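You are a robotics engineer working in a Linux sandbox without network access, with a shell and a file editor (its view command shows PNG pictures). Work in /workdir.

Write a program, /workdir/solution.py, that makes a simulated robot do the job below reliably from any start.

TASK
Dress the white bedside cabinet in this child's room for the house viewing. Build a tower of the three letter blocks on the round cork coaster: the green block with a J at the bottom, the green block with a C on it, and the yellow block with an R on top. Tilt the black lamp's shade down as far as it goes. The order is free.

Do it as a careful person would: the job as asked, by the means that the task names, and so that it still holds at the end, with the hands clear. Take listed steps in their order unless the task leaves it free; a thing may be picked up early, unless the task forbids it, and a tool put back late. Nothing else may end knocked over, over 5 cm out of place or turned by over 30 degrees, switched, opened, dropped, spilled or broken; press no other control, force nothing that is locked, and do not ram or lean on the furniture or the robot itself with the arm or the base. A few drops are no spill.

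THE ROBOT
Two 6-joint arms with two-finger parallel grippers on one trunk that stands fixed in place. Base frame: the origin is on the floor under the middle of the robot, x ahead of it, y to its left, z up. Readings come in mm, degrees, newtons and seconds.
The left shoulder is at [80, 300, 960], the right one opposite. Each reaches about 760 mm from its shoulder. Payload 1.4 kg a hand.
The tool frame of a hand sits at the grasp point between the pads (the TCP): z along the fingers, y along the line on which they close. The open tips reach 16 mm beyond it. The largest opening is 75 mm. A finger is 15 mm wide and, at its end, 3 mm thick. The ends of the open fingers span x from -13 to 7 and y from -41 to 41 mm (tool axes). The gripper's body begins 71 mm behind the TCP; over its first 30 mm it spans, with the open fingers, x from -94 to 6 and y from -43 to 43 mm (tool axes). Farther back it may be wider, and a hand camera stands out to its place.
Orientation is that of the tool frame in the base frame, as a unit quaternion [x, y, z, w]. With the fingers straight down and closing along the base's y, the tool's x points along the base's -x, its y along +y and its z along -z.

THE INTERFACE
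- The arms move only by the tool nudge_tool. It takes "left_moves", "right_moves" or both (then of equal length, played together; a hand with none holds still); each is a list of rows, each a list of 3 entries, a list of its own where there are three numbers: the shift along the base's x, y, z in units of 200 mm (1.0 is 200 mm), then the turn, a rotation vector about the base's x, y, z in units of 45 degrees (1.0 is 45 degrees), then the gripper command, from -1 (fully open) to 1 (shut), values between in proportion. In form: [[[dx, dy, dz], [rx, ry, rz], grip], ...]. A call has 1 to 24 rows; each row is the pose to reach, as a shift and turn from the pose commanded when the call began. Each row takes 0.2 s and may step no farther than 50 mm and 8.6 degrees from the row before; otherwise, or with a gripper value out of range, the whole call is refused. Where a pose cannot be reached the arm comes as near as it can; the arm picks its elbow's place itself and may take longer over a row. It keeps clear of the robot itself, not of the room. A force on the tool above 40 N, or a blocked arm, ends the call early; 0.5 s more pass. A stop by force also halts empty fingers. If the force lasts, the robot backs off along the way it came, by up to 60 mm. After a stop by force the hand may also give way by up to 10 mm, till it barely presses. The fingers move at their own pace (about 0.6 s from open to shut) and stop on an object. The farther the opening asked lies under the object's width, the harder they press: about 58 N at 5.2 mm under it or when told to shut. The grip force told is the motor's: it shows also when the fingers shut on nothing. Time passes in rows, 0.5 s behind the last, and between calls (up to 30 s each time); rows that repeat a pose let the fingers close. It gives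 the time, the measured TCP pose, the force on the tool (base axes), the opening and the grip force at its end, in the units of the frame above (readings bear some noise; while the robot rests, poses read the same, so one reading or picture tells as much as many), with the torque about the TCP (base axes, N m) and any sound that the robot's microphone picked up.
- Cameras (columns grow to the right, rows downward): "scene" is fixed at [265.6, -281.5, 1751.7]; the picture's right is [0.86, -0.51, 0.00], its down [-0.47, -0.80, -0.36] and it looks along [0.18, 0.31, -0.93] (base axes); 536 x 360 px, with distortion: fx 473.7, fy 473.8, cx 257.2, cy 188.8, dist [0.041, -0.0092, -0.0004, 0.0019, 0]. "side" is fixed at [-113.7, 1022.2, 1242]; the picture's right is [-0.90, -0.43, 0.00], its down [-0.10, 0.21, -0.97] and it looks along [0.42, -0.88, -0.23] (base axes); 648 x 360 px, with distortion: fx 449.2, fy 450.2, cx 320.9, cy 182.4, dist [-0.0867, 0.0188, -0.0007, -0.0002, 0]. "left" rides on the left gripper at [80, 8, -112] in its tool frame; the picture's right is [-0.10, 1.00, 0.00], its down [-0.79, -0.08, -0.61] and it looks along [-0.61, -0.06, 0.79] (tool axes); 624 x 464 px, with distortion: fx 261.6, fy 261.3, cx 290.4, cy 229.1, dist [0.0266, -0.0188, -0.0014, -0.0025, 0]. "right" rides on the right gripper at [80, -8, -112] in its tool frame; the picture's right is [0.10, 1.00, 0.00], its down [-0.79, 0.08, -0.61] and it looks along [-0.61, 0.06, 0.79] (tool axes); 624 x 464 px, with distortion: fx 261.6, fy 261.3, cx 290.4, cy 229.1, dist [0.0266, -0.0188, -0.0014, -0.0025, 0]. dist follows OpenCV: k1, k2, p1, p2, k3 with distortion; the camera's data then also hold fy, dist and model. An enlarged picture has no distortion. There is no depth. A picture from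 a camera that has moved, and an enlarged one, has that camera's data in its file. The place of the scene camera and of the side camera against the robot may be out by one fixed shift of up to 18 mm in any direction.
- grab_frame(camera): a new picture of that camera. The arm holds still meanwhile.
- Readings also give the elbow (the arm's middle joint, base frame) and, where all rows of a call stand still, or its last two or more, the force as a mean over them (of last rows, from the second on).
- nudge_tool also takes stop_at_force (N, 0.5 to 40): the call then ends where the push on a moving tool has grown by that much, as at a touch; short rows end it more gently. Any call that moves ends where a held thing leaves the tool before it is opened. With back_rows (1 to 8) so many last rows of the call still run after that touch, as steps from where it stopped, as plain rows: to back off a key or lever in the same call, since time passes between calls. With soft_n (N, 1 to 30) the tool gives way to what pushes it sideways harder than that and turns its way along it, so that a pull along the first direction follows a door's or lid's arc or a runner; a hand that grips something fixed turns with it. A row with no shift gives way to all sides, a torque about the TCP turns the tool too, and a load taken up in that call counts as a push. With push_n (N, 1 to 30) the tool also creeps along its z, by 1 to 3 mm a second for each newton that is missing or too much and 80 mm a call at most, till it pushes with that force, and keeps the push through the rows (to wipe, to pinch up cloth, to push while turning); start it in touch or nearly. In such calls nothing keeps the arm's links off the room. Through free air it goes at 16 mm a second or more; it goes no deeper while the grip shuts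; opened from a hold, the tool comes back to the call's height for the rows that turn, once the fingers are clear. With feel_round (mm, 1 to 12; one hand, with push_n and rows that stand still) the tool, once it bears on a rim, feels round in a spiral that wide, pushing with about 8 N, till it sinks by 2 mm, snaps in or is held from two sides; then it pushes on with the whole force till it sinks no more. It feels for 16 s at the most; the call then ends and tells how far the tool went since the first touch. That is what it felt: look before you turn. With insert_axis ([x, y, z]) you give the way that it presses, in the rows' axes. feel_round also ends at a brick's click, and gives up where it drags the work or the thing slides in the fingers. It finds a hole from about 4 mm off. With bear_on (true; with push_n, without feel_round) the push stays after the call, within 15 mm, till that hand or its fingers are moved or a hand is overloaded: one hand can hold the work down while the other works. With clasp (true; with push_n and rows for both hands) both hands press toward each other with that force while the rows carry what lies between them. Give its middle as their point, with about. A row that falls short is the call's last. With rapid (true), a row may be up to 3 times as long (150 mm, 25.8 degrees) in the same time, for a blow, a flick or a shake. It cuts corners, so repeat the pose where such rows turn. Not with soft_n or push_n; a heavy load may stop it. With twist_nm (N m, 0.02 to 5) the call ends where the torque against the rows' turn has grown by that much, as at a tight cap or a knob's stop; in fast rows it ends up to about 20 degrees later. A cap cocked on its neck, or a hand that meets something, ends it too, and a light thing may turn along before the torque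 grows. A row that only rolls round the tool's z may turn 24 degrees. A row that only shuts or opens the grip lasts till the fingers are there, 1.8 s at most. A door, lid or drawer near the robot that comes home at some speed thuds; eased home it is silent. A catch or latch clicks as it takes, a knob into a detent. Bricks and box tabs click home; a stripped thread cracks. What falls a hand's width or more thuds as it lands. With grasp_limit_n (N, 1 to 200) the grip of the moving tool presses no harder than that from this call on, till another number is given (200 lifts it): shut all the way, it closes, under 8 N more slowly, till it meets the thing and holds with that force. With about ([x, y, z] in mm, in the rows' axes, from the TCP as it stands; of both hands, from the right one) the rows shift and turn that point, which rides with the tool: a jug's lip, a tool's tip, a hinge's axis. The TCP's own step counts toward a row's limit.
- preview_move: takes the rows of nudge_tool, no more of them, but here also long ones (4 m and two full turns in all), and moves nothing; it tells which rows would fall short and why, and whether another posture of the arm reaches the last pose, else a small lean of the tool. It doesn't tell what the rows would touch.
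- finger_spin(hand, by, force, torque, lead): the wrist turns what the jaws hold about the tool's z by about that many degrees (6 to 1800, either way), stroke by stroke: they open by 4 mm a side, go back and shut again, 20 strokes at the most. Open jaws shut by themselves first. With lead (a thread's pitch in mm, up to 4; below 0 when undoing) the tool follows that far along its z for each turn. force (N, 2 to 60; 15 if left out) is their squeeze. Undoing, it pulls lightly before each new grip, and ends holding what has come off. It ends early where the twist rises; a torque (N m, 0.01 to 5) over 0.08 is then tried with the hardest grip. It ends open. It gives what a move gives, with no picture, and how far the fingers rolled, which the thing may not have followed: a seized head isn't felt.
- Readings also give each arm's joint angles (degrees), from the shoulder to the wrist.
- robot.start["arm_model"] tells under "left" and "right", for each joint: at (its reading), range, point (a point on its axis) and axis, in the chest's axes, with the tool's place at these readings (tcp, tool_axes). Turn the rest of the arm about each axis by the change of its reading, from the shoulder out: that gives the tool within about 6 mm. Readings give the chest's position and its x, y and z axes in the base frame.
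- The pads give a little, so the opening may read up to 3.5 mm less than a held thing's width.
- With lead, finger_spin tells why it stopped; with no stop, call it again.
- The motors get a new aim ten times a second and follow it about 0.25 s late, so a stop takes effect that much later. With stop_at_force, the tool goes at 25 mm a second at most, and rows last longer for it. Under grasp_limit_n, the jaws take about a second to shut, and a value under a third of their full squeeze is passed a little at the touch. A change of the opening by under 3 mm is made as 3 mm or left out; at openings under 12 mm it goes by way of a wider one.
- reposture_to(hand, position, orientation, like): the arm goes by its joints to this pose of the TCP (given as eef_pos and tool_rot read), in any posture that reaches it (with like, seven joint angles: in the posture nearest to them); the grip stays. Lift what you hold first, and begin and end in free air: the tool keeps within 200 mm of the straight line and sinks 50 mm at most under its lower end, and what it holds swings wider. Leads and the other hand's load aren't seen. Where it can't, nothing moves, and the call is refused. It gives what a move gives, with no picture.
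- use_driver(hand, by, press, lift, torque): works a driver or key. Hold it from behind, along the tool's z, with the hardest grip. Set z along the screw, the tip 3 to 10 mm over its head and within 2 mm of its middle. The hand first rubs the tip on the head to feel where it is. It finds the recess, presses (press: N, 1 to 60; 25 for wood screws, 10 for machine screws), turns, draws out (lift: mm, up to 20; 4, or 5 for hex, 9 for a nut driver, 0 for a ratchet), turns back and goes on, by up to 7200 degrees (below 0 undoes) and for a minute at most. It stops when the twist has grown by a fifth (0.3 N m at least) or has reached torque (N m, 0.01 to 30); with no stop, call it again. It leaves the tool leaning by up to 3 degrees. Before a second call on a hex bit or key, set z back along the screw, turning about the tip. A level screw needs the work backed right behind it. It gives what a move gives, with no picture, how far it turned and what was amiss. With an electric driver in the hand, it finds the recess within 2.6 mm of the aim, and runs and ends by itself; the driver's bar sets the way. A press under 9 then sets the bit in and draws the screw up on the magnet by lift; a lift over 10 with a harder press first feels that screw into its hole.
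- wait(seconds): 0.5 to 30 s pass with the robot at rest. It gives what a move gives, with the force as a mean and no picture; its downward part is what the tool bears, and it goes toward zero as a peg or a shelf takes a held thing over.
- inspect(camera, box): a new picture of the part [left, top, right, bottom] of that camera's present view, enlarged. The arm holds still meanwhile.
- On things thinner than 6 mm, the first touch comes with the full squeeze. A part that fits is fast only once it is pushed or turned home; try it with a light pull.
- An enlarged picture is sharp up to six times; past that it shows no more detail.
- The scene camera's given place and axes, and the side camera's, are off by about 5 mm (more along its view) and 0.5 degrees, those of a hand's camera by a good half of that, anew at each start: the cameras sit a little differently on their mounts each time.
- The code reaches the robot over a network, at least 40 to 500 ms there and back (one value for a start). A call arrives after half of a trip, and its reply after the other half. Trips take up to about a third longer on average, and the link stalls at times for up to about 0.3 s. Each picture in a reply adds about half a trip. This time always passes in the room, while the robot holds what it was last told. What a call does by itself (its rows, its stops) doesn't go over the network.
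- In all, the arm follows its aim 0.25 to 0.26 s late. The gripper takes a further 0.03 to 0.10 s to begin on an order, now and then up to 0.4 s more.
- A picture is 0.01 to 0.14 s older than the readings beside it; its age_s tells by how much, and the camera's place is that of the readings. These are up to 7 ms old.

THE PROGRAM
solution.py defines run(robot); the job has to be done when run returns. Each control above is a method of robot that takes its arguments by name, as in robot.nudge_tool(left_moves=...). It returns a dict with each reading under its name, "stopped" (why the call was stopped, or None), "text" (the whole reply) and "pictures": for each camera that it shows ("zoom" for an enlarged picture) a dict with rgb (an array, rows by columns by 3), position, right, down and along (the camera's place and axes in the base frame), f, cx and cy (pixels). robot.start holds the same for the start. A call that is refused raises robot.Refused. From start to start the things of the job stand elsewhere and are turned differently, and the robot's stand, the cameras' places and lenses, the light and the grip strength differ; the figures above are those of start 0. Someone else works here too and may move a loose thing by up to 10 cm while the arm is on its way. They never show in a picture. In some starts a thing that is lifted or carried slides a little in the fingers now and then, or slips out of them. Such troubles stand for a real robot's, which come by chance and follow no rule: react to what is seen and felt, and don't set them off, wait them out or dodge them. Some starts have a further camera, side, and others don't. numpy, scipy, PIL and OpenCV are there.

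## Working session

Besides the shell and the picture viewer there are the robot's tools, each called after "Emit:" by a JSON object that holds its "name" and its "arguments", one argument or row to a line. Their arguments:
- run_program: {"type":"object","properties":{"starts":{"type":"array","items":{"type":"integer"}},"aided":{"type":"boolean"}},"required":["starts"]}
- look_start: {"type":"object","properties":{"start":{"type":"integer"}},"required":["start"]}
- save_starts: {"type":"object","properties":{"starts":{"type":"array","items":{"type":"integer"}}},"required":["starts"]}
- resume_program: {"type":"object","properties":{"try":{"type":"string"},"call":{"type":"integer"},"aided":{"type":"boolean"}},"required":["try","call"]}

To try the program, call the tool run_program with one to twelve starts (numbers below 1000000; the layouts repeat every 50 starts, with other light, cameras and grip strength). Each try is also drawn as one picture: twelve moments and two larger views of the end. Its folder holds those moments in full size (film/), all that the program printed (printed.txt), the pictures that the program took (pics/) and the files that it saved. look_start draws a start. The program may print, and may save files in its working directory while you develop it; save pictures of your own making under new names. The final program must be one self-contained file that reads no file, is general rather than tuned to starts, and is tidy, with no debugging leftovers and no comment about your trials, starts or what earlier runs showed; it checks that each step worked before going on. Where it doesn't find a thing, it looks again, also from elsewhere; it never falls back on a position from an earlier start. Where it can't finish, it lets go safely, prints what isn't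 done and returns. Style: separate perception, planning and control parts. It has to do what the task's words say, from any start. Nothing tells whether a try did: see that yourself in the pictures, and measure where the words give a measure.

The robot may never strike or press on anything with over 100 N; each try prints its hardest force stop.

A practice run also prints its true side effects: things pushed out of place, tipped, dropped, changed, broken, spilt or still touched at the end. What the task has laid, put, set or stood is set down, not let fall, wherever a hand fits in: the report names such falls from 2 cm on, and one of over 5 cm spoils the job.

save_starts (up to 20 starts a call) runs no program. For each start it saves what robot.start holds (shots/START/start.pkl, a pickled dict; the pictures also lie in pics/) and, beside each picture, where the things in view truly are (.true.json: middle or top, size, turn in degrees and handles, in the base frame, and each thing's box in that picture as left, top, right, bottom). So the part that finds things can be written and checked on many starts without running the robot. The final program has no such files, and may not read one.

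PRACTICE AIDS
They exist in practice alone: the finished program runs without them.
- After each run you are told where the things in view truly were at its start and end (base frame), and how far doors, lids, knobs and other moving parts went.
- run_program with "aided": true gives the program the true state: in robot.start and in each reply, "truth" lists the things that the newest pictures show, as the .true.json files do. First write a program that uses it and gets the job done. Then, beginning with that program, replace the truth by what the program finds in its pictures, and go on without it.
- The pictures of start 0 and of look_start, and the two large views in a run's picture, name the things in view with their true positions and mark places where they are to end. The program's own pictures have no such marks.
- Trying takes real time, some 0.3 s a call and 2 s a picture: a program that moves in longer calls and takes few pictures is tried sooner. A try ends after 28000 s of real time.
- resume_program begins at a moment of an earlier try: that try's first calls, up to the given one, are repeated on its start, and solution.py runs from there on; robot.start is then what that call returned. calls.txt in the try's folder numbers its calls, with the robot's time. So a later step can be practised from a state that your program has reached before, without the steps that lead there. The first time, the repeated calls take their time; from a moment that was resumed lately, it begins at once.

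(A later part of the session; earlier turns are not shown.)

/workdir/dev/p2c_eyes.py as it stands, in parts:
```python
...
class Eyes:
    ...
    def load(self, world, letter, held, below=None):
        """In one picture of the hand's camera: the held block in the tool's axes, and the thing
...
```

```bash
cd /workdir/dev; cat p3b_choose.py p4_control.py
```

```text
# ---- Moving blocks: a block is taken and left at one tilt of the hand, so it stays upright.

# The ways to hold a block: the hand's tilt, how far the grasp point lies above the block's
# middle and short of it, and a cost. The shallow ones are for blocks at the end of the reach.
GRIPS = np.array([(tilt, 8.0, 0.15 * tilt, 0.0) for tilt in range(0, 56, 5)]
                 + [(56.0, 9.0, 14.0, 3.0), (57.0, 10.0, 18.0, 6.0), (58.5, 12.0, 22.0, 10.0)])
WORK_OPENING = 60.0
LIFT, BACK_OFF = 25.0, 55.0  # how far a block is lifted, and how far back the empty hand waits
AZIMUTHS = np.arange(-180.0, 180.0, 5.0)
HOPELESS = -200.0


@dataclass
class Transfer:
    """How to take a block, and where to leave it; the place is None for its seat in the tower."""
    letter: str
    grasp: np.ndarray
    opening: float
    yaw: float
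    place: np.ndarray = None


def backed(poses, distance):
    """Poses drawn back along the fingers."""
    moved = np.array(poses)
    moved[..., :3] -= distance * tool_axes(poses)[..., 2]
    return moved


def ease(arm, world, poses, opening):
    """A score for each pose as one at which to take or leave a block."""
    room = np.min([slack(arm, world, p, opening)
                   for p in (poses, shifted(poses, LIFT * UP), backed(poses, BACK_OFF))], axis=0)
    askew = np.abs(poses[:, 3] - azimuth_of(poses[:, :3] - arm.pillar))
    score = room.clip(max=10) + 5 * room.clip(max=0) - 0.04 * np.abs(poses[:, 4] - 25) - 0.02 * askew
    return np.where(room > -5, score, HOPELESS)


def pose_grid(centre, azimuths):
    """The poses for a block at a place: a row for each grip, a column for each azimuth."""
    azimuth, tilt = np.meshgrid(wrap(azimuths + 30) - 30, GRIPS[:, 0])
    rise, short = GRIPS.T[1:3, :, None, None]
    return np.dstack([centre + rise * UP - short * heading(azimuth), azimuth, tilt])


def grasp_options(arm, world, letter):
    """For each grip the best grasp: its score, its pose and the opening to come with.
    Where the hand cannot stand square to a block, the closing fingers turn the block."""
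    cube, best = world.blocks[letter], [(HOPELESS, None, 0.0)] * len(GRIPS)
    for skew in () if world.covered(letter) else (0.0, 8.0, 16.0, 24.0, 34.0, 45.0):
        opening = WORK_OPENING + skew / 3
        poses = pose_grid(cube.centre, cube.yaw + np.add.outer((-skew, skew), AZIMUTHS[::18]).ravel())
        scores = ease(arm, world.without(letter), poses.reshape(-1, 5), opening) - 0.9 * skew
        for row, score in enumerate(scores.reshape(poses.shape[:2]) - GRIPS[:, 3:]):
            if score.max() > best[row][0]:
                best[row] = (score.max(), poses[row, score.argmax()], opening)
    return best


def around_place(world, letter, place):
    """The world without a block and the blocks under a place; None if the place is taken."""
    under = [k for k, c in world.blocks.items()
             if level_distance(c.centre, place) < BLOCK / 2 and c.centre[2] < place[2] - BLOCK / 2]
    around = world.without(letter, *under)
    return None if any(c.distance(place) < 0.8 * BLOCK for c in around.blocks.values()) else around


def transfer_options(arm, world, letter, place, yaw, grasps):
    """For each of the azimuths, counted from a yaw: the score of leaving the block at the
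    place, and the grasp for that."""
    around = around_place(world, letter, place)
    if around is None:
        return np.full(len(AZIMUTHS), HOPELESS), [grasps[0]] * len(AZIMUTHS)
    poses = pose_grid(place, yaw + AZIMUTHS)
    scores = ease(arm, around, poses.reshape(-1, 5), WORK_OPENING).reshape(poses.shape[:2])
    scores = scores + np.array([score for score, _, _ in grasps])[:, None]
    return scores.max(0).clip(min=HOPELESS), [grasps[row] for row in scores.argmax(0)]


def misalignment_cost(angle):
    return 0.2 * np.abs(wrap(angle, 90.0))


def plan_tower(arm, world):
    """The next transfer to the tower (None if it cannot be made) and a score for all that remain.
    The lowest block is turned so that the others can be set square on it."""
    built = world.built()
    yaw = world.blocks[TOWER[built - 1]].yaw if built else 0.0
    costs = misalignment_cost(AZIMUTHS - (np.zeros(1) if built else AZIMUTHS[:18])[:, None])
    options = []
    for letter in TOWER[built:]:
        seat, grasps = world.seat(letter), grasp_options(arm, world, letter)
        options.append(transfer_options(arm, world, letter, seat, yaw, grasps))
        world = world.with_block(letter, Cube.upright(seat, yaw))
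    totals = sum((scores - costs).max(1) for scores, _ in options)
    scores, grasps = options[0]
    best = (scores - costs[totals.argmax()]).argmax()
    if scores[best] < HOPELESS / 2:
        return None, totals.max()
    return Transfer(TOWER[built], *grasps[best][1:], yaw + AZIMUTHS[best]), totals.max()


def free_places(world, letter, near):
    """Places on the bare top with room for a block, the nearest first."""
    places = map_points(world.top + BLOCK / 2)[::8, ::8].reshape(-1, 3)
    places = places[world.depth_on_top(places) > BLOCK / 2 + 8]
    gaps = [np.linalg.norm(places - world.coaster, axis=1) - COASTER_RADIUS + 10,
            world.lamp.stand_distance(places) - 20]
    gaps += [cube.distance(places) - 12 for cube in world.without(letter).blocks.values()]
    places = places[np.min(gaps, axis=0) > 40]
    return places[np.argsort(np.linalg.norm(places - near, axis=1))]


def next_transfer(arm, world):
    """The next block to the tower, or else the setting aside that helps most; None if none does."""
    transfer, outlook = plan_tower(arm, world)
    if transfer is not None:
        return transfer
    best = -np.inf
    for letter in TOWER[world.built():]:
        grasps = grasp_options(arm, world, letter)
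        places = free_places(world, letter, world.blocks[letter].centre)
        for place in places[::len(places) // 10 + 1]:
            scores, chosen = transfer_options(arm, world, letter, place, 0.0, grasps)
            if scores.max() > HOPELESS / 2:
                yaw = AZIMUTHS[scores.argmax()]
                _, prospect = plan_tower(arm, world.with_block(letter, Cube.upright(place, yaw)))
                if prospect > outlook - HOPELESS / 2 and scores.max() + prospect > best:
                    best = scores.max() + prospect
                    transfer = Transfer(letter, *chosen[scores.argmax()][1:], yaw, place)
    return transfer


def release_pose(held, place, azimuth, lean):
    """The pose that puts a held block at a place, leaning by so much about the fingers' pinch."""
    up = held.axes[:, 2]
    pose = np.append(place, (azimuth, np.degrees(np.arctan2(-up[0], -up[2])) + lean))
    axes = tool_axes(pose)
    sunk = place[2] - BLOCK / 2 - Cube(place, axes @ held.axes).corners()[:, 2].min()
    return shifted(pose, sunk * UP - axes @ held.centre)


def choose_release(arm, world, letter, held, place, yaw, most_lean):
    """The azimuth and the lean at which to leave a held block, as it lies in the fingers now."""
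    around = around_place(world, letter, place)
    ahead = held.placed_at(np.zeros(3), tool_axes(release_pose(held, place, 0.0, 0.0))).yaw
    aims = np.array([(wrap(yaw - ahead + azimuth + 30) - 30, lean) for azimuth in AZIMUTHS
                     for lean in np.arange(-most_lean, most_lean + 1, 4.0)])
    if around is None:
        return None
    scores = ease(arm, around, np.array([release_pose(held, place, *aim) for aim in aims]), WORK_OPENING)
    scores -= misalignment_cost(aims[:, 0] + ahead - yaw) + 2.0 * np.abs(aims[:, 1])
    return aims[scores.argmax()] if scores.max() > HOPELESS / 2 else None


# ---- Tilting the shade: the shut fingers press on its back and follow it round the hinge.

STAND_OFF = 30.0  # how far from the shade the fingers wait


def pressing_pose(lamp, aim):
    """The pose at which the shut fingers, aimed by azimuth and tilt, touch the shade's back.
    The lower the shade, the nearer to its mouth they touch, so that their drag helps."""
    along = np.interp(lamp.elevation, (-60.0, 5.0), (97.0, 82.0))
    axes, fingers = tool_axes(np.append(np.zeros(3), aim)), hand_balls(0.0)[-42:]
    tcp = lamp.on_shade((along, 0.0, np.interp(along, *Lamp.PROFILE.T) + 20)) - axes @ (5, 0, 14)
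    for _ in range(4):
        gap = (lamp.shade_distance(tcp + fingers[:, :3] @ axes.T) - fingers[:, 3]).min()
        tcp = tcp - gap * lamp.shade_axes()[2]
    return np.append(tcp, aim)


def waiting_pose(lamp, aim):
    return shifted(pressing_pose(lamp, aim), STAND_OFF * lamp.shade_axes()[2])


def pressing_arc(lamp, aim, first, last):
    """The pressing poses from one elevation, which is left out, down to another."""
    elevations = np.linspace(first, last, int((first - last) / 2) + 2)[1:]
    return np.array([pressing_pose(replace(lamp, elevation=e), aim) for e in elevations])


def touched_elevation(lamp, aim, pose):
    """The elevation, near the present one, at which the shade would touch the fingers at a pose."""
    for _ in range(6):
        gap = (pose - pressing_pose(lamp, aim))[:3] @ lamp.shade_axes()[2]
        lamp = replace(lamp, elevation=lamp.elevation + np.degrees(gap / Lamp.PROFILE[-1, 0]))
    return lamp.elevation


def pressing_aim(arm, world):
    """The hand's azimuth and tilt that suit the whole way down, or None."""
    lamp, best, found = world.lamp, -np.inf, None
    stages = [replace(lamp, elevation=e) for e in np.linspace(lamp.elevation, Lamp.LOWEST - 4, 6)]
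    for askew in np.arange(-60.0, 61.0, 10.0):
        for tilt in (60.0, 68.0, 76.0, 84.0):
            aim = (wrap(lamp.azimuth + 180 + askew), tilt)
            poses = np.array([pressing_pose(stage, aim) for stage in stages])
            room = min(slack(arm, world, poses, 0.0, with_shade=False).min(),
                       slack(arm, world, waiting_pose(lamp, aim), 0.0)[0])
            score = min(room, 13.0) - 0.3 * abs(askew) - 0.3 * abs(tilt - 68)
            if room >= 0 and score > best:
                best, found = score, aim
    return found


# ======================================================================================
# Control
# ======================================================================================

class Trouble(Exception):
    """A step did not go as planned; the things have to be looked over again."""


class Hand:
    """Moves one hand to true poses, through its calibrated arm."""

    ROW_SHIFT, ROW_TURN, MOST_ROWS = 200.0, 45.0, 22

    def __init__(self, robot, side):
        self.robot, self.side, self.arm = robot, side, Arm(robot.start, side)
        self.take_in(robot.start)
        self.asked_opening = FULL_OPENING
        camera, (tcp, axes) = View(robot.start["pictures"][side]), self.reading
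        self.mount = (camera.position - tcp) @ axes, axes.T @ camera.axes

    def take_in(self, reply):
        self.reading = (np.array(reply[f"{self.side}_eef_pos"], float),
                        Rotation.from_quat(reply[f"{self.side}_tool_rot"]).as_matrix())
        self.opening = float(reply[f"{self.side}_opening"])
        self.force = np.array(reply[f"{self.side}_contact_force"], float)

    @property
    def place(self):
        return self.arm.true_place(*self.reading)

    @property
    def pose(self):
        tcp, axes = self.place
        pan = azimuth_of(tcp - self.arm.pillar)
        azimuth = pan + wrap(azimuth_of(axes[:, 1]) - 90 - pan)
        return np.append(tcp, (azimuth, np.degrees(np.arctan2(-axes[2, 0], -axes[2, 2]))))

    def put_camera(self, view):
        """Moves a view of this hand's camera to where the camera truly is."""
        tcp, axes = self.place
        view.position, view.axes = tcp + axes @ self.mount[0], axes @ self.mount[1]
        return view

    def take_in_picture(self, view):
        """Takes the hand's reading from a fresh picture of its camera."""
        axes = view.axes @ self.mount[1].T
        self.reading = view.position - axes @ self.mount[0], axes
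        return self.put_camera(view)

    def send(self, shifts, turns, **options):
        grip = float(1 - 2 * self.asked_opening / FULL_OPENING)
        rows = [[(shift / self.ROW_SHIFT).tolist(), (vector / self.ROW_TURN).tolist(), grip]
                for shift, vector in zip(shifts, turns)]
        reply = self.robot.nudge_tool(**{f"{self.side}_moves": rows}, **options)
        self.take_in(reply)
        return reply["stopped"]

    def follow(self, poses, skews=None, **options):
        """Goes through poses, a row each. Tells why it was stopped, if it was."""
        aims = tool_axes(poses) if skews is None else turn(skews) @ tool_axes(poses)
        tcps, axes = self.arm.read_place(poses[:, :3], aims)
        return self.send(tcps - self.reading[0], turn_vector(axes @ self.reading[1].T), **options)

    def move(self, goal, step=25.0, **options):
        """Goes straight to a pose, easing in and out. Tells why it was stopped, if it was."""
        for _ in range(8):
            start = self.pose
            skew = turn_vector(self.place[1] @ tool_axes(start).T)
            turning = np.abs(goal - start)[3:].sum() + np.linalg.norm(skew)
            rows = 1.4 * max(np.linalg.norm((goal - start)[:3]) / step, turning / 6.5) + 1
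            part = min(1.0, (self.MOST_ROWS - 1) / rows)
            time = np.linspace(0, 1, int(np.ceil(rows * part)) + 1)[1:]
            share = part * np.append(time - 0.3 * np.sin(2 * np.pi * time) / (2 * np.pi), 1.0)[:, None]
            stopped = self.follow(start + share * (goal - start), (1 - share) * skew, **options)
            if stopped or part == 1.0:
                return stopped
        return "the arm does not get there"

    def settle(self, goal, within, step=25.0, **options):
        """Goes to a pose, and makes up for what the joints' friction has held back."""
        for _ in range(4):
            stopped = self.move(goal, step, **options)
            if stopped or pose_distance(self.pose, goal) <= within:
                break
        return stopped

    def set_opening(self, opening):
        self.asked_opening = opening
        return self.send(np.zeros((3, 3)), np.zeros((3, 3)))
```

```bash
cd /workdir/dev; cat p5_job.py; cat hooks.py
```

```text
# ======================================================================================
# The job
# ======================================================================================

LOOKOUTS = np.array([(350, 320, 930, -35, 42), (400, 330, 950, -60, 45), (350, 220, 900, -10, 45),
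                     (330, 120, 880, -25, 50)], float)
MOST_STEPS = 24
SHADE_DOUBT = 7.0  # how far off a measured elevation of the shade may be


@dataclass
class Load:
    """The block in the fingers: its pose in the tool's axes, and where it was taken."""
    letter: str
    held: Cube
    origin: Cube


class Job:
    """Builds the tower, tilts the shade, and looks everything over when a step fails."""

    def __init__(self, robot):
        self.hand, self.idle_hand = Hand(robot, "left"), Hand(robot, "right")
        self.arm, self.eyes = self.hand.arm, Eyes(robot, self.hand)
        self.world, self.load = World(), None
        self.shade_pressed = False  # whether the shade has been felt at its stop
        self.dead_ends = 0  # how often no way was found to go on with the tower
        self.gate = 14.0  # a thing seen farther than this from its place has been moved

    def run(self):
        """Gives what is left undone."""
        self.idle_hand.move(shifted(self.idle_hand.pose, (-70, -100, 40)))
        surveyed = False
        for step in range(MOST_STEPS):
            try:
                self.clear_hand()
                if not surveyed:
                    self.survey()
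                    if not self.undone():
                        return []
                if self.world.built() < len(TOWER) and self.dead_ends < 3 and step < MOST_STEPS - 4:
                    self.move_block()
                elif not self.shade_down():
                    self.tilt_shade()
                elif self.undone():
                    break
                surveyed = bool(self.undone())
            except Trouble as trouble:
                print(f"Looking again: {trouble}.")
                surveyed = False
        return self.give_up()

    def shade_down(self):
        return self.shade_pressed and self.world.lamp.elevation < Lamp.LOWEST + 2 * SHADE_DOUBT

    def undone(self):
        tasks = [f"block {letter} is not in the tower" for letter in TOWER[self.world.built():]]
        return tasks + ([] if self.shade_down() else ["the shade is not all the way down"])

    def give_up(self):
        try:
            self.clear_hand()
            self.travel(LOOKOUTS[0])
        except Trouble as trouble:
            print(f"The hand stays where it is: {trouble}.")
        return self.undone() or ["the last check did not pass"]

    # ---- Moving

    def go(self, goal, within, **options):
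        stopped = self.hand.settle(goal, within, **options)
        if stopped:
            raise Trouble(f"the arm was stopped ({stopped})")

    def travel(self, goal):
        held = self.load and self.load.held
        path = plan_path(self.arm, self.world, self.hand.pose, goal, self.hand.opening, held)
        if path is None:
            raise Trouble("there is no clear way for the hand")
        for pose in path:
            self.go(pose, 5.0)

    # ---- Looking the things over

    def survey(self):
        """Finds all things anew, from as many lookouts as it takes, and calibrates the arm."""
        found, registered = World(self.world.top, outline=self.world.outline), False
        for lookout in LOOKOUTS if self.world.lamp else LOOKOUTS[:2]:
            self.travel(lookout)
            if found.missing():
                self.eyes.search("scene", found, self.world)
            self.world.lamp = found.lamp or self.world.lamp
            if self.register(found) or self.register(self.world):
                registered = True
                if found.missing():
                    self.eyes.search("left", found, self.world)
                if not found.missing() and self.eyes.measure_tower(found, found.built(doubt=12.0)):
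                    break
        if found.missing() and "side" in self.eyes.lenses:
            self.eyes.search("side", found, self.world)
        if found.missing() or not registered:
            raise Trouble("not found: " + ", ".join(found.missing() or ["a block to go by"]))
        if found.outline is None:
            found.note_outline()
        self.world = found

    def register(self, world):
        """Calibrates the arm on any block of a world. Tells whether that was possible."""
        letters = [name for name in self.eyes.in_sight(world) if name != "coaster"]
        radii = (18, 75) if self.arm.sightings else (75,)
        return any(self.confirm(world, letter, self.eyes.block("left", world, letter, radius))
                   for radius in radii for letter in letters)

    def confirm(self, world, name, seen):
        """Calibrates the arm on a thing, if a second thing is then seen in its place."""
        if seen is None or seen.angle_to(world.as_cube(name)) > 15:
            return False
        self.calibrate(world, name, seen)
        if any(self.in_place(world, other, self.eyes.thing(world, other))
               for other in self.eyes.in_sight(world) if other != name):
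            return True
        self.arm.forget_sighting()
        return False

    def calibrate(self, world, name, seen):
        known = world.as_cube(name)
        weight = float(name != "coaster" and known.lean < 1)
        self.arm.calibrate(self.hand.reading, seen, known, [1, 1, 1, weight, weight, weight])

    def in_place(self, world, name, seen):
        known = world.as_cube(name)
        return (seen is not None and np.linalg.norm(seen.centre - known.centre) < self.gate
                and seen.angle_to(known) < self.gate / 2)

    def take_sighting(self, name, seen):
        """Calibrates the arm on a thing that is where it was; else it has been moved."""
        if self.in_place(self.world, name, seen):
            self.calibrate(self.world, name, seen)
        elif not self.confirm(self.world, name, seen):
            self.gate += 3.0 * (seen is not None)
            raise Trouble(f"{name} is not where it was")

    # ---- Blocks

    def move_block(self):
        transfer = next_transfer(self.arm, self.world)
        if transfer is None:
            self.dead_ends += 1
            raise Trouble("the next block cannot be reached")
        self.pick(transfer)
        if transfer.place is None:
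            self.stack(transfer.yaw)
        else:
            self.set_aside(transfer.place, transfer.yaw)

    def pick(self, transfer):
        """Comes down on a block in stages, looking at it each time, and lifts it."""
        letter, known = transfer.letter, self.world.blocks[transfer.letter]
        self.hand.set_opening(transfer.opening)
        self.travel(backed(transfer.grasp, BACK_OFF))
        for look in range(8):
            self.take_sighting(letter, self.eyes.block("left", self.world, letter, 22 if look else 32))
            miss = (transfer.grasp - self.hand.pose)[:3] @ tool_axes(transfer.grasp)
            aside, ahead = np.hypot(miss[0], miss[1]), miss[2]
            if aside < 3.0 and abs(ahead) < 3.0:
                break
            distance = ahead if aside > 6 and ahead > 20 else 28.0 if ahead > 38 else 0.0
            self.hand.settle(backed(transfer.grasp, distance), 2.0, step=12.0, stop_at_force=22)
        else:
            raise Trouble(f"the fingers do not get round {letter}")
        self.hand.set_opening(0.0)
        squared = known.turned(UP * wrap(self.hand.pose[3] - known.yaw, 90.0))
        self.load = Load(letter, squared.relative_to(*self.hand.place), known)
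        self.world = self.world.without(letter)
        self.check_grip()
        self.go(shifted(self.hand.pose, LIFT * UP), 5.0, step=12.0)
        self.look_at_load()

    def check_grip(self):
        if not BLOCK - 6 < self.hand.opening < 1.5 * BLOCK:
            raise Trouble(f"{self.load.letter} is not in the fingers")

    def look_at_load(self, below=None):
        """Measures how the block lies in the fingers, and the thing under it."""
        self.check_grip()
        held, support = self.eyes.load(self.world, self.load.letter, self.load.held, below)
        if held is None:
            raise Trouble(f"{self.load.letter} is not seen in the fingers")
        self.load.held = held
        if below is not None:
            self.take_sighting(below, support)

    def carry_over(self, place, yaw, most_lean):
        """Brings the held block over a place. Gives the azimuth and the lean to leave it at."""
        aim = choose_release(self.arm, self.world, self.load.letter, self.load.held, place, yaw, most_lean)
        if aim is None:
            raise Trouble(f"{self.load.letter} cannot be set down as it is held")
        self.travel(shifted(release_pose(self.load.held, place, *aim), LIFT * UP))
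        return aim

    def stack(self, yaw):
        """Lowers the held block onto its seat in stages, looking at both each time."""
        letter = self.load.letter
        seat, below = self.world.seat(letter), (("coaster",) + TOWER)[TOWER.index(letter)]
        aim, planned, last_gap = None, self.load.held, np.inf
        for look in range(14):
            if aim is None or self.load.held.angle_to(planned) > 4:
                aim, planned = self.carry_over(seat, yaw, 4.0), self.load.held
            else:
                goal = release_pose(self.load.held, seat, *aim)
                aside, gap = level_distance(goal, self.hand.pose), (self.hand.pose - goal)[2]
                lined_up = aside < 2.2 + 0.17 * look
                if lined_up and (gap < 0.8 or last_gap - 0.3 < gap < 3.0):
                    break
                last_gap = gap
                if gap < 13 and (lined_up or (gap > 2.5 and aside < 6)):
                    stopped = self.hand.move(shifted(goal, -1.5 * UP), step=4.0)
                else:
                    stopped = self.hand.settle(shifted(goal, 7.0 * UP), 1.2, step=8.0)
                if stopped:
                    raise Trouble(f"the arm was stopped ({stopped})")
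            self.look_at_load(below)
        else:
            raise Trouble(f"{letter} does not come to rest on its seat")
        self.let_go(seat)
        if not self.eyes.measure_tower(self.world, TOWER.index(letter) + 1):
            raise Trouble(f"{letter} is not seen in the tower")

    def set_aside(self, place, yaw):
        """Sets the held block down on the bare top."""
        aim = self.carry_over(place, yaw, 24.0)
        self.go(shifted(release_pose(self.load.held, place, *aim), -3.0 * UP), 4.0, step=6.0)
        self.let_go(place)

    def let_go(self, place):
        """Opens the fingers and draws them back from the block."""
        yaw = self.load.held.placed_at(*self.hand.place).yaw
        self.world, self.load = self.world.with_block(self.load.letter, Cube.upright(place, yaw)), None
        self.hand.set_opening(WORK_OPENING)
        self.go(backed(self.hand.pose, BACK_OFF), 6.0, step=10.0)

    def clear_hand(self):
        """After a failed step: puts back what the fingers hold, or leaves a dropped block be."""
        if self.load is None:
            return
        self.hand.set_opening(0.0)
        if self.hand.opening < BLOCK - 6:
            self.load = None
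            self.go(backed(shifted(self.hand.pose, 10 * UP), 30), 6.0)
            self.hand.set_opening(WORK_OPENING)
            return
        origin = self.load.origin
        for place in [origin.centre, *free_places(self.world, self.load.letter, origin.centre)]:
            if choose_release(self.arm, self.world, self.load.letter, self.load.held, place, 0.0, 24.0) is not None:
                return self.set_aside(place, origin.yaw)
        raise Trouble("there is no place for the held block")

    # ---- The shade

    def look_at_shade(self, elevation):
        """Measures the shade's elevation; while it is not seen, the expected one stands in."""
        expected = replace(self.world.lamp, elevation=elevation)
        self.world.lamp = self.eyes.lamp("scene", expected, shade_only=True) or expected
        return self.world.lamp.elevation

    def tilt_shade(self):
        """Presses the shade down to its stop with the shut fingers, and sees that it stays there."""
        aim = pressing_aim(self.arm, self.world)
        if aim is None:
            raise Trouble("the shade cannot be reached")
        self.hand.set_opening(0.0)
        self.travel(waiting_pose(self.world.lamp, aim))
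        lamp = self.eyes.lamp("scene", self.world.lamp)
        if lamp is None or level_distance(lamp.hinge, self.world.lamp.hinge) > 10:
            raise Trouble("the lamp is not where it was")
        self.world.lamp = lamp
        try:
            lowest = self.press_shade(lamp, aim)
        finally:
            self.hand.settle(shifted(self.hand.pose, STAND_OFF * self.world.lamp.shade_axes()[2]), 6.0)
        lamp = self.eyes.lamp("scene", self.world.lamp)
        if lamp is None or lamp.elevation > min(lowest + 4, Lamp.LOWEST + SHADE_DOUBT):
            raise Trouble("the shade is not at its stop")
        self.shade_pressed = True

    def press_shade(self, lamp, aim):
        """Follows the shade down, the last part in small steps, until it stands still and holds
        the hand back. Gives its elevation then."""
        reached = self.press(lamp, aim, lamp.elevation + 12, min(lamp.elevation, -20.0))
        seen, resisted, missed = self.look_at_shade(reached), 0.0, 0.0
        while seen > Lamp.LOWEST - SHADE_DOUBT and resisted < np.clip(seen - Lamp.LOWEST, 3.5, 7.0):
            last, start = seen, reached
            step = np.clip(last - Lamp.LOWEST - SHADE_DOUBT, 2.0, 20.0)
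            reached = self.press(lamp, aim, start, start - step)
            seen = self.look_at_shade(max(last + reached - start, Lamp.LOWEST))
            if seen < last - 0.6:
                resisted = missed = 0.0
            elif reached > start - step / 2:
                resisted += step
            else:
                missed += step
            if missed > 18:
                raise Trouble("the fingers have lost the shade")
        return seen

    def press(self, lamp, aim, first, last):
        """Moves the fingers round the hinge between two elevations. Gives the one they reach."""
        poses = pressing_arc(lamp, aim, first, last)
        for part in np.array_split(poses, len(poses) // Hand.MOST_ROWS + 1):
            stopped = self.hand.follow(part)
            if stopped:
                raise Trouble(f"the arm was stopped ({stopped})")
        return touched_elevation(replace(lamp, elevation=last), aim, self.hand.pose)


def run(robot):
    undone = Job(robot).run()
    print("Not done: " + "; ".join(undone) + "." if undone else "The tower stands and the shade is down.")


# ---------------- dev hooks ----------------
import sys as _sys, pickle as _pickle, time as _time, traceback as _tb
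np.set_printoptions(precision=1, suppress=True, linewidth=200)
_MOVES = []
_S = dict(n=0, pic=0, t=0.0, truth=None)
class _Robot:
    def __init__(self, r): self._r = r; self.start = r.start; self.Refused = r.Refused
    def __getattr__(self, name):
        f = getattr(self._r, name)
        def call(**k):
            rep = f(**k); _S['n'] += 1; _S['t'] = rep.get('t', _S['t'])
            if name == 'nudge_tool' and 'left_moves' in k: _MOVES.append((k, {a: b for a, b in rep.items() if a.startswith('left') or a == 'stopped'}))
            if rep.get('truth'): _S['truth'] = rep['truth']
            if name in ('inspect', 'grab_frame'):
                _S['pic'] += 1; p = list(rep['pictures'].values())[0]
            if rep.get('stopped'): print('   !! stopped', name, rep['stopped'], '|', rep['text'][:300].replace('\n', ' '))
            return rep
        return call
def _fmt(x):
    if isinstance(x, Cube): return f'Cube({x.centre} yaw {x.yaw:.1f} lean {x.lean:.1f})'
    if isinstance(x, Lamp): return f'Lamp({x.foot} az {x.azimuth:.1f} el {x.elevation:.1f})'
    if isinstance(x, (tuple, list)): return '(' + ', '.join(_fmt(y) for y in x) + ')'
    if isinstance(x, dict): return '{' + ', '.join(f'{k}: {_fmt(y)}' for k, y in x.items()) + '}'
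    if isinstance(x, float): return f'{x:.2f}'
    return str(x)
def _P(*a): print(f"[{_S['n']:3d} {_S['t']:5.0f}s]", *[_fmt(x) for x in a], flush=True)
def _after(owner, name, f):
    g = globals(); old = g[name] if owner is None else getattr(owner, name)
    def new(*a, **k):
        r = old(*a, **k); f(r, *a, **k); return r
    if owner is None: g[name] = new
    else: setattr(owner, name, new)
def _before(owner, name, f):
    old = getattr(owner, name)
    def new(*a, **k):
        f(*a, **k); return old(*a, **k)
    setattr(owner, name, new)
_FITS = []
def _keep(kind, view, args, r):
    v = object.__new__(View); v.__dict__.update(view.__dict__); d = dict(v.__dict__); d['rgb'] = None
    _FITS.append((kind, _S['n'], d, args, r))
_PICS = {}
def _plain(x):
    if isinstance(x, Cube): return ('Cube', x.centre, x.axes)
    if isinstance(x, Lamp): return ('Lamp', x.foot, x.azimuth, x.elevation)
    if isinstance(x, (str, float, int, np.ndarray, type(None))): return x
    return [_plain(y) for y in x]
def _rec(kind):
    def f(r, view, *a):
        _PICS.setdefault(_S['n'], view.rgb.astype(np.uint8)); _keep(kind, view, _plain(a), _plain(r))
    return f
for _k in ('find_cube', 'find_coaster', 'fit_lamp'): _after(None, _k, _rec(_k))
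_Q = []
_after(None, 'refine_cube', lambda r, *a: _Q.append(r))
def _cube(r, v, col, *a):
    _P('     cube', col, r, 'q', sorted([round(float(q), 2) for c, q in _Q])[::-1]); _Q.clear()
_after(None, 'find_cube', _cube)
_after(None, 'fit_coaster', lambda r, *a: _P('     coaster', r[0], 'q', float(r[1])))
_after(None, 'read_letter', lambda r, *a: _P('     letter', r))
_after(Eyes, 'lamp', lambda r, e, *a, **k: _P('     lamp', r, 'F', e.hand.force, [(t['now']) for t in _S['truth'] or [] if t['name'] == 'lamp shade']))
_after(Eyes, 'search', lambda r, e, cam, w, b: _P('  search', cam, 'top', w.top, 'co', w.coaster, w.blocks, w.lamp))
_after(Eyes, 'measure_tower', lambda r, e, w, h: _P('  tower', r, [w.blocks[k].centre - w.seat(k) for k in TOWER[:h]], [w.blocks[k].yaw for k in TOWER[:h]]))
_after(Eyes, 'load', lambda r, e, w, l, held, below=None: _P('   held', r[0] and (r[0].centre, turn_vector(r[0].axes @ held.axes.T)), 'open', e.hand.opening,
       'rel', r[1] and r[0].placed_at(*e.hand.place).centre - r[1].centre, 'F', e.hand.force))
def _miss(tag):
    def f(j, w, name, seen):
        known = w.as_cube(name)
        _P(tag, name, seen and (seen.centre - known.centre, turn_vector(seen.squared_to(known.axes).axes @ known.axes.T)))
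    return f
_before(Job, 'calibrate', _miss('    calib')); _before(Job, 'in_place', _miss('   miss'))
_after(Job, 'calibrate', lambda r, j, *a: _P('    cal=', j.arm.offsets, j.arm.shift, 'pose', j.hand.pose))
_after(Hand, 'move', lambda r, h, goal, *a, **k: _P('    move', goal, 'err', h.pose - goal, 'F', h.force))
_after(Hand, 'set_opening', lambda r, h, o: _P('    open', o, h.opening))
_after(None, 'next_transfer', lambda r, *a: _P('TRANSFER', r))
for _k in ('survey', 'stack', 'set_aside', 'tilt_shade', 'let_go'): _before(Job, _k, lambda *a, _k=_k: _P(_k.upper()))
_run = run
def run(robot):
    out = _sys.stdout; _sys.stdout = open('out.txt', 'w'); t0 = _time.process_time()
    try: _run(_Robot(robot))
    except Exception: print(_tb.format_exc())
    _P('END pics', _S['pic'], 'cpu', _time.process_time() - t0)
    _sys.stdout.close(); _sys.stdout = out
    _pickle.dump((_MOVES, {a: b for a, b in robot.start.items() if a != 'pictures'}), open('moves.pkl', 'wb'))
    _pickle.dump((_FITS, _PICS), open('fits.pkl', 'wb'))
    print(''.join(l for l in open('out.txt') if not l.startswith(('[', '   !!')))[-700:])
```

```bash
cd /workdir/runs/014_start16; ls; awk -F'[][]' '{n=$2+0; if (n>=40 && n<=100) print}' out.txt | grep -v "cube \|letter" | cut -c1-230
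```

```text
calls.txt
film
film.png
fits.pkl
moves.pkl
out.txt
pics
printed.txt
solution.py
[ 40    49s]     move [579.3  73.4 768.2 -25.3  30.2] err [ 2.6 -1.5  2.1 -0.1  0.2] F [-1.3 -0.4  1.4]
[ 41    49s]      coaster [583.5  69.3 744.3] q 0.79
[ 41    49s]    held ([-0.1 -2.6 10.1], [0.1 0.  0. ]) open 33.00 rel [ 1.6 -1.6 17.4] F [-1.3 -0.4  1.4]
[ 41    49s]    miss coaster ([0.7 0.4 0.3], [0. 0. 0.])
[ 41    49s]     calib coaster ([0.7 0.4 0.3], [0. 0. 0.])
[ 41    49s]     cal= [ 0.1  0.4 -2.  -3.5 -0.6 -1. ] [-32.7  10.7  16.6] pose [580.9  71.7 770.  -25.3  30.6]
[ 41    49s] LET_GO
[ 42    51s]     open 60.00 60.00
[ 43    53s]     move [555.3  83.6 815.4 -25.3  30.7] err [ -1.9   0.8 -15.1   0.1  -1.1] F [ 7.2 -3.8 -2. ]
[ 44    55s]     move [555.3  83.6 815.4 -25.3  30.7] err [-2.5  1.6 -1.9  0.  -0.7] F [ 4.3 -2.2 -1.8]
[ 45    55s]      coaster [580.7  69.9 744.5] q 0.84
[ 45    55s]   tower True ([ 1.9 -1.8  0. ]) (-25.11)
[ 46    56s]     open 60.00 60.00
[ 47    59s]     move [658.1 131.4 815.  -29.6  57. ] err [ 2.3 -1.2 16.5  0.3  1.3] F [-2.1  0.3  1.7]
[ 48    60s]     move [658.1 131.4 815.  -29.6  57. ] err [-1.3 -1.1 -1.8 -0.2 -0. ] F [-4.4  0.4  1.9]
[ 49    62s]     move [658.1 131.4 795.  -29.6  57. ] err [-0.1  0.5 -0.2 -0.2 -0.5] F [-5.7  0.7  2.6]
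[ 50    62s]    miss C ([ 17.5  14.5 -13. ], [-0.7 -0.2  5. ])
[ 50    62s]     calib C ([ 17.5  14.5 -13. ], [-0.7 -0.2  5. ])
[ 50    62s]     cal= [ -4.   -0.4   8.4 -14.4  -0.4  -2.1] [-15.3  40.4  55.7] pose [641.1 122.9 805.8 -33.2  57.8]
[ 51    62s]      coaster [561.   71.2 755.3] q 0.31
[ 51    62s]    miss coaster ([-21.9   2.3  11.2], [0. 0. 0.])
[ 52    62s]    miss J None
[ 53    62s]    miss R None
[ 53    62s] SURVEY
[ 55    69s]     move [350. 320. 930. -35.  42.] err [-3.5 -1.1 -2.2 -0.1 -0.6] F [ 1.  -0.7 -0.4]
[ 57    69s]      coaster [582.8  68.8 744.3] q 1.00
[ 62    69s]      lamp Lamp([ 604.3 -187.7  738. ] az 99.6 el 7.7) F [ 1.  -0.7 -0.4] (33.00)
[ 62    69s]   search scene top 738.02 co [582.9  68.9 744. ] {R: Cube([565.1 -53.9 755. ] yaw 35.2 lean 0.0), J: Cube([584.5  66.5 761. ] yaw -25.0 lean 0.0), C: Cube([675.5 134.1 755. ] yaw -24.0 lean 0.0)} Lamp([ 604.3 -187.7  
[ 63    69s]     calib J ([-7.4  5.4  3.4], [-0.7  0.4 -0. ])
[ 63    69s]     cal= [ 0.4  0.4  0.5 -6.1 -0.3 -0.8] [-23.    1.3  24.9] pose [352.2 311.5 925.2 -34.8  41.4]
[ 64    69s]      coaster [584.2  67.  743.3] q 0.84
[ 64    69s]    miss coaster ([ 1.3 -1.9 -0.7], [0. 0. 0.])
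[ 65    69s]      coaster [584.2  66.9 743.3] q 0.84
[ 65    69s]   tower True ([ 1.7 -1.6  0. ]) (-24.71)
[ 66    74s]     open 60.00 60.00
[ 67    79s]     move [633.8 152.7 801.9 -24.   45. ] err [-0.1  2.1  8.  -0.4  0.8] F [-5.5  1.8  0.1]
[ 68    80s]     move [633.8 152.7 801.9 -24.   45. ] err [ 0.5 -0.4 -0.6  0.1  0. ] F [-8.6  2.7  2.4]
[ 69    80s]    miss C ([ 6.7 -4.2 -3.4], [-0.1  0.  -0.4])
[ 69    80s]     calib C ([ 6.7 -4.2 -3.4], [-0.1  0.  -0.4])
[ 69    80s]     cal= [ 0.6  0.1 -0.9 -4.5 -0.4 -0.7] [-33.4   3.7  19.4] pose [627.3 156.4 804.6 -23.9  45.2]
[ 70    83s]     move [651.2 144.9 782.8 -24.   45. ] err [ 0.7  0.6  0.6 -0.1  0.2] F [-7.1  1.1  1.9]
[ 71    83s]    miss C ([ 2.2 -0.5 -0.2], [-0.2 -0.2 -0.2])
[ 71    83s]     calib C ([ 2.2 -0.5 -0.2], [-0.2 -0.2 -0.2])
[ 71    83s]     cal= [ 0.8  0.4 -3.  -2.6 -0.4 -0.6] [-38.6   2.6  14. ] pose [649.6 146.1 783.6 -24.   45.1]
[ 72    86s]     move [669.3 136.8 763.  -24.   45. ] err [ -8.7   1.7 -19.8   0.1  -3.1] F [ 4.4 -0.5 -1.8]
[ 73    87s]     move [669.3 136.8 763.  -24.   45. ] err [ 9.2 -2.7 16.8  0.2  3. ] F [ 3.1 -1.4 -0.7]
[ 74    89s]     move [669.3 136.8 763.  -24.   45. ] err [-0.2 -0.7 -0.2  0.  -0.4] F [ 7.4 -1.7 -0.5]
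[ 75    89s]    miss C ([ 7.2 -1.4 -5.9], [-0.   0.4 -0.1])
[ 75    89s]     calib C ([ 7.2 -1.4 -5.9], [-0.   0.4 -0.1])
[ 75    89s]     cal= [ 1.3  0.  -8.6  3.  -0.6 -0.1] [-50.7  -1.1  -9.6] pose [659.9 138.1 764.4 -23.9  44.6]
[ 76    91s]     move [669.3 136.8 763.  -24.   45. ] err [-11.6   2.5 -15.9   0.2  -1.5] F [11.  -2.5 -4.5]
[ 77    92s]     move [669.3 136.8 763.  -24.   45. ] err [ 0.8 -0.8 20.4 -0.   2.4] F [ 4.7 -1.5 -1.3]
[ 78    94s]     move [669.3 136.8 763.  -24.   45. ] err [-7.9  0.1 -2.9 -0.1 -0.3] F [ 6.7 -1.2 -1.9]
[ 79    95s]     move [669.3 136.8 763.  -24.   45. ] err [-15.8   2.8 -17.5   0.   -2.5] F [ 4.7 -0.9 -2.3]
[ 80    95s]    miss C ([ 10.5  -0.7 -16.2], [0.4 1.7 0.4])
[ 80    95s]     calib C ([ 10.5  -0.7 -16.2], [0.4 1.7 0.4])
[ 80    95s]     cal= [  1.8  -2.  -15.2  10.1  -0.8   0.5] [-64.3  -5.3 -46.2] pose [644.2 141.1 760.4 -24.1  44.3]
[ 81    95s]    miss J ([13.9 -4.1 14.9], [-0.1 -2.5 -0.2])
[ 82    95s]      coaster [582.9  68.9 744. ] q 0.00
[ 82    95s]    miss coaster None
[ 82    95s] SURVEY
[ 83   102s]     move [350. 320. 930. -35.  42.] err [ 54.1 -26.6  -1.1  -2.2   6.3] F [-3.6 -0.7 -1.3]
[ 83   102s] SURVEY
[ 84   104s]     move [350. 320. 930. -35.  42.] err [-11.7  -2.5 -15.2   0.8  -2.4] F [-3.8 -2.  -2.4]
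[ 84   104s] SURVEY
[ 85   105s]     move [350. 320. 930. -35.  42.] err [2.7 1.1 1.5 0.3 0.1] F [-0.3 -0.3 -2.8]
[ 87   105s]      coaster [582.8  68.9 744.1] q 1.00
[ 91   105s]      lamp Lamp([ 604.3 -187.7  738. ] az 99.6 el 7.7) F [-0.3 -0.3 -2.8] (33.00)
[ 91   105s]   search scene top 738.02 co [582.9  68.9 744. ] {R: Cube([565.1 -53.9 755. ] yaw 35.2 lean 0.0), C: Cube([675.5 134.2 755. ] yaw -24.1 lean 0.0), J: Cube([584.5  66.5 761. ] yaw -25.1 lean 0.0)} Lamp([ 604.3 -187.7  
[ 92   105s]     calib J ([-10.4   8.8   8. ], [-0.1 -0.5  0.7])
[ 92   105s]     cal= [ 1.   0.4 -2.3 -3.2 -0.5 -0.3] [-28.8  -5.2  13.1] pose [365.1 314.  925.5 -34.9  41.8]
[ 93   105s]      coaster [584.1  66.8 743.2] q 0.84
[ 93   105s]    miss coaster ([ 1.3 -2.1 -0.8], [0. 0. 0.])
[ 94   105s]      coaster [584.3  66.6 743.1] q 0.84
[ 94   105s]   tower True ([ 1.6 -1.6  0. ]) (-24.63)
[ 95   110s]     open 60.00 60.00
[ 96   115s]     move [630.2 154.4 798.4 -24.1  50. ] err [ 5.4  2.3 11.1 -0.2  1.2] F [-3.1  0.8  1.6]
[ 97   116s]     move [630.2 154.4 798.4 -24.1  50. ] err [2.3 1.1 3.2 0.3 0.3] F [-2.2  0.6  0.7]
[ 98   116s]    miss C ([ 7.9 -4.5 -4.6], [ 0.1 -0.2 -0. ])
[ 98   116s]     calib C ([ 7.9 -4.5 -4.6], [ 0.1 -0.2 -0. ])
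[ 98   116s]     cal= [ 0.8  0.2 -1.6 -3.8 -0.4 -0.6] [-34.7   2.3  18.7] pose [624.7 160.3 805.5 -23.8  50.4]
[ 99   119s]     move [649.  146.  781.  -24.1  50. ] err [-1.7 -1.2 -0.9 -0.2  0.2] F [-7.2  1.4  2.3]
[100   120s]     move [649.  146.  781.  -24.1  50. ] err [-0.7 -0.9 -0.8 -0.2  0.2] F [-5.3  1.2  1.5]
```

```bash
cd /workdir/runs/014_start16; grep -n "!!" out.txt | cut -c1-500; sed -n 78,90p calls.txt | cut -c1-300; ls film; cat > /workdir/dev/s9.py <<'E'
import pickle,sys,numpy as np
np.set_printoptions(precision=1,suppress=True,linewidth=200)
M,st=pickle.load(open(f'/workdir/runs/{sys.argv[1]}/moves.pkl','rb'))
a,b=int(sys.argv[2]),int(sys.argv[3])
for i,(k,r) in enumerate(M[a:b],a):
    rows=k['left_moves']; print(i,len(rows),np.array(rows[-1][0])*200,np.array(rows[-1][1])*45,'->',r['left_eef_pos'],r['left_joint angles'],r['left_elbow'],r['stopped'] and r['stopped'][:40])
E
python /workdir/dev/s9.py 014_start16 18 50
```

```text
177:   !! stopped nudge_tool stopped in row 22 (left hand): the arm was blocked (hand on the robot's body); the commanded pose is now the measured one | t: 101.6 left_eef_pos: [419.3, 283.1, 892.6] left_tool_rot: [0.308, 0.875, -0.116, 0.356] left_contact_force: [-3.6, -0.7, -1.3] left_moment: [-0.02, -0.08, -0.05] left_opening: 60.0 left_gripper_force: 0.1 left_joint angles: [-6.5, 2.2, 0.0, 130.0, 13.0, 61.2, -36.2] left_elbow: [90.1, 303.1, 1224.
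181:   !! stopped nudge_tool stopped in row 6 (left hand): the arm was blocked; the commanded pose is now the measured one | t: 103.9 left_eef_pos: [353.6, 305.2, 882.3] left_tool_rot: [0.272, 0.912, -0.138, 0.275] left_contact_force: [-3.8, -2.0, -2.4] left_moment: [0.01, -0.02, 0.04] left_opening: 60.0 left_gripper_force: 0.1 left_joint angles: [-11.9, -3.3, 0.0, 133.5, 27.3, 61.3, -39.3] left_elbow: [65.0, 301.1, 1224.
78 94.0 s nudge_tool
79 95.2 s nudge_tool
80 95.2 s inspect
81 95.6 s inspect
82 96.0 s inspect
83 101.6 s nudge_tool
84 103.9 s nudge_tool
85 105.3 s nudge_tool
86 105.3 s grab_frame
87 105.5 s inspect
88 105.7 s inspect
89 105.9 s inspect
90 106.1 s inspect
00_0s.png
01_12s.png
02_29s.png
03_47s.png
04_68s.png
05_86s.png
06_105s.png
07_130s.png
08_157s.png
09_186s.png
10_221s.png
11_237s.png
18 3 [-0.9  0.4  3.2] [0.1 0.1 0.1] -> [587.6, 71.0, 745.5] [23.5, 71.2, 0.0, 47.0, 37.0, 89.6, -2.4] [307.0, 192.0, 1045.1] None
19 5 [ 2.4  0.3 -5.4] [ 0.  -0.4 -0.3] -> [589.6, 72.2, 746.1] [23.4, 71.6, 0.0, 46.2, 37.4, 89.6, -2.4] [308.1, 193.0, 1044.0] None
20 5 [ 2.2  0.4 -5.8] [ 0.1 -0.4 -0.2] -> [593.4, 70.8, 746.8] [23.4, 71.3, 0.0, 46.9, 35.8, 89.7, -2.8] [308.1, 193.0, 1045.2] None
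21 5 [-2.1  1.9 -6.4] [0.4 0.9 0.1] -> [593.8, 71.6, 742.0] [23.3, 72.7, 0.0, 45.0, 36.9, 89.7, -2.9] [309.9, 191.8, 1037.8] None
22 3 [0. 0. 0.] [0. 0. 0.] -> [593.2, 71.7, 740.1] [23.3, 72.4, 0.0, 46.1, 35.9, 89.7, -2.9] [309.0, 192.1, 1040.1] None
23 10 [-26.1  12.2  47.2] [-0.1  0.1  0. ] -> [565.0, 84.9, 772.6] [23.2, 60.6, 0.0, 61.7, 33.1, 89.7, -2.9] [290.2, 201.9, 1090.0] None
24 5 [ 2.1 -1.  14.7] [-0.6 -0.9 -0. ] -> [564.5, 85.6, 785.6] [23.1, 58.8, 0.0, 62.3, 34.0, 89.6, -2.9] [285.9, 203.1, 1097.1] None
25 3 [0. 0. 0.] [0. 0. 0.] -> [564.6, 85.7, 785.7] [23.1, 58.7, 0.0, 62.3, 34.0, 89.6, -2.9] [285.9, 203.1, 1097.1] None
26 9 [107.9  41.1  -6.5] [-13.7 -23.4  -3.9] -> [675.2, 125.5, 795.2] [13.1, 61.2, 0.0, 68.8, -2.2, 76.9, -9.9] [305.2, 243.0, 1087.1] None
27 3 [ -2.7   1.3 -16. ] [ 0.5  1.2 -0.3] -> [671.1, 125.7, 777.4] [13.1, 63.1, 0.0, 68.6, -2.4, 76.5, -10.3] [309.1, 242.0, 1079.1] None
28 4 [  1.2   1.1 -18. ] [ 0.1 -0.1  0.2] -> [672.1, 127.3, 759.3] [13.0, 65.7, 0.0, 67.6, -3.5, 76.5, -10.3] [313.9, 242.0, 1069.1] None
29 22 [-291.3  167.   130. ] [ 5.2 11.6 -5.4] -> [387.3, 296.9, 885.0] [-8.7, -1.2, 0.0, 133.0, 18.3, 63.0, -35.7] [74.0, 302.0, 1223.9] None
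30 4 [-27.8   9.5  13.8] [-0.1  1.6 -0.7] -> [355.8, 305.3, 896.8] [-11.7, -6.9, 0.0, 134.2, 26.9, 61.5, -39.4] [47.9, 297.9, 1222.0] None
31 3 [0. 0. 0.] [0. 0. 0.] -> [355.8, 305.3, 896.9] [-11.7, -7.0, 0.0, 134.2, 26.9, 61.5, -39.4] [47.9, 297.9, 1222.0] None
32 22 [ 283.1 -152.3 -125.9] [ 1.3 -3.4 10.9] -> [638.9, 154.9, 778.7] [12.4, 59.1, 0.0, 69.3, 11.6, 81.5, -9.5] [301.0, 246.9, 1095.9] None
33 3 [ 0.  -1.9 -7.7] [0.2 0.8 0.4] -> [639.4, 152.6, 770.4] [12.8, 60.8, 0.0, 67.6, 12.3, 82.2, -9.0] [304.0, 245.0, 1088.9] None
34 7 [ 24.2 -11.6 -21.8] [ 0.2  0.1 -0.2] -> [664.2, 141.5, 749.2] [13.3, 70.5, 0.0, 53.1, 17.1, 82.4, -8.8] [322.0, 238.0, 1048.0] None
35 6 [ 21.7  -9.8 -20.9] [0.1 0.1 0. ] -> [676.8, 133.8, 709.5] [13.8, 87.5, 0.0, 26.0, 30.4, 82.9, -8.5] [336.0, 231.9, 972.0] None
36 5 [ 8.8 -1.9 18.8] [-1.  -3.  -0.1] -> [695.4, 128.9, 744.1] [13.8, 81.5, 0.0, 33.3, 22.8, 82.9, -8.4] [333.2, 233.1, 999.0] None
37 5 [ -9.8   3.  -15.8] [ 0.6  3.  -0.2] -> [685.6, 131.1, 728.2] [13.8, 84.6, 0.0, 28.9, 27.7, 82.7, -8.4] [335.1, 233.3, 985.2] None
38 4 [ 5.2 -0.5 -1.9] [-0.2 -0.4 -0.1] -> [681.8, 132.9, 707.3] [13.7, 89.1, 0.0, 23.8, 29.9, 82.7, -8.4] [335.8, 232.9, 963.9] None
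39 5 [ 6.8 -1.6 15.1] [-0.5 -1.4 -0.2] -> [698.0, 128.4, 742.1] [13.7, 87.9, 0.0, 20.1, 30.8, 82.4, -8.4] [336.2, 233.0, 969.7] None
40 5 [ -9.4   2.9 -19.7] [0.7 2.3 0. ] -> [686.8, 130.1, 719.8] [13.8, 88.5, 0.0, 22.7, 30.3, 82.4, -8.4] [336.0, 232.0, 967.0] None
41 3 [1.8 1.2 2.6] [-0.1 -0.2  0.1] -> [679.2, 132.9, 706.0] [13.7, 91.3, 0.0, 19.1, 33.4, 82.4, -8.4] [335.9, 233.1, 954.0] None
42 22 [-293.8  158.9  160.7] [-1.3  3.2 -9.9] -> [419.3, 283.1, 892.6] [-6.5, 2.2, 0.0, 130.0, 13.0, 61.2, -36.2] [90.1, 303.1, 1224.0] stopped in row 22 (left hand): the arm w
43 6 [-52.   24.6   3.2] [-0.1  7.7  2.2] -> [353.6, 305.2, 882.3] [-11.9, -3.3, 0.0, 133.5, 27.3, 61.3, -39.3] [65.0, 301.1, 1224.0] stopped in row 6 (left hand): the arm wa
44 4 [13.7  2.5 13.5] [ 0.3 -3.2 -0.7] -> [370.2, 308.8, 897.1] [-12.1, -3.6, 0.0, 131.1, 26.7, 60.8, -39.9] [64.0, 301.0, 1223.0] None
45 3 [0. 0. 0.] [0. 0. 0.] -> [370.7, 309.0, 897.7] [-12.2, -3.6, 0.0, 131.0, 26.7, 60.8, -39.9] [63.0, 301.0, 1222.9] None
46 21 [ 264.1 -154.1 -130.9] [-1.2 -7.3 11.1] -> [640.6, 157.0, 777.4] [11.9, 56.6, 0.0, 77.9, -0.1, 80.7, -9.5] [295.0, 250.3, 1105.2] None
47 3 [ -5.8  -2.1 -10.6] [-0.4  1.6  0.3] -> [637.2, 155.9, 769.8] [12.1, 57.5, 0.0, 77.6, 0.4, 80.7, -8.5] [297.2, 248.9, 1101.9] None
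48 7 [ 24.6 -14.3 -24.5] [ 0.5  0.2 -0.3] -> [660.3, 140.5, 743.9] [13.1, 66.7, 0.0, 65.2, 3.8, 81.2, -8.2] [316.0, 241.1, 1063.9] None
49 3 [1.7 1.1 0.9] [0.2 0.1 0.2] -> [661.3, 140.8, 744.0] [13.1, 66.9, 0.0, 64.7, 4.1, 81.1, -8.2] [316.0, 241.1, 1063.9] None
```

View /workdir/runs/014_start16/film.png

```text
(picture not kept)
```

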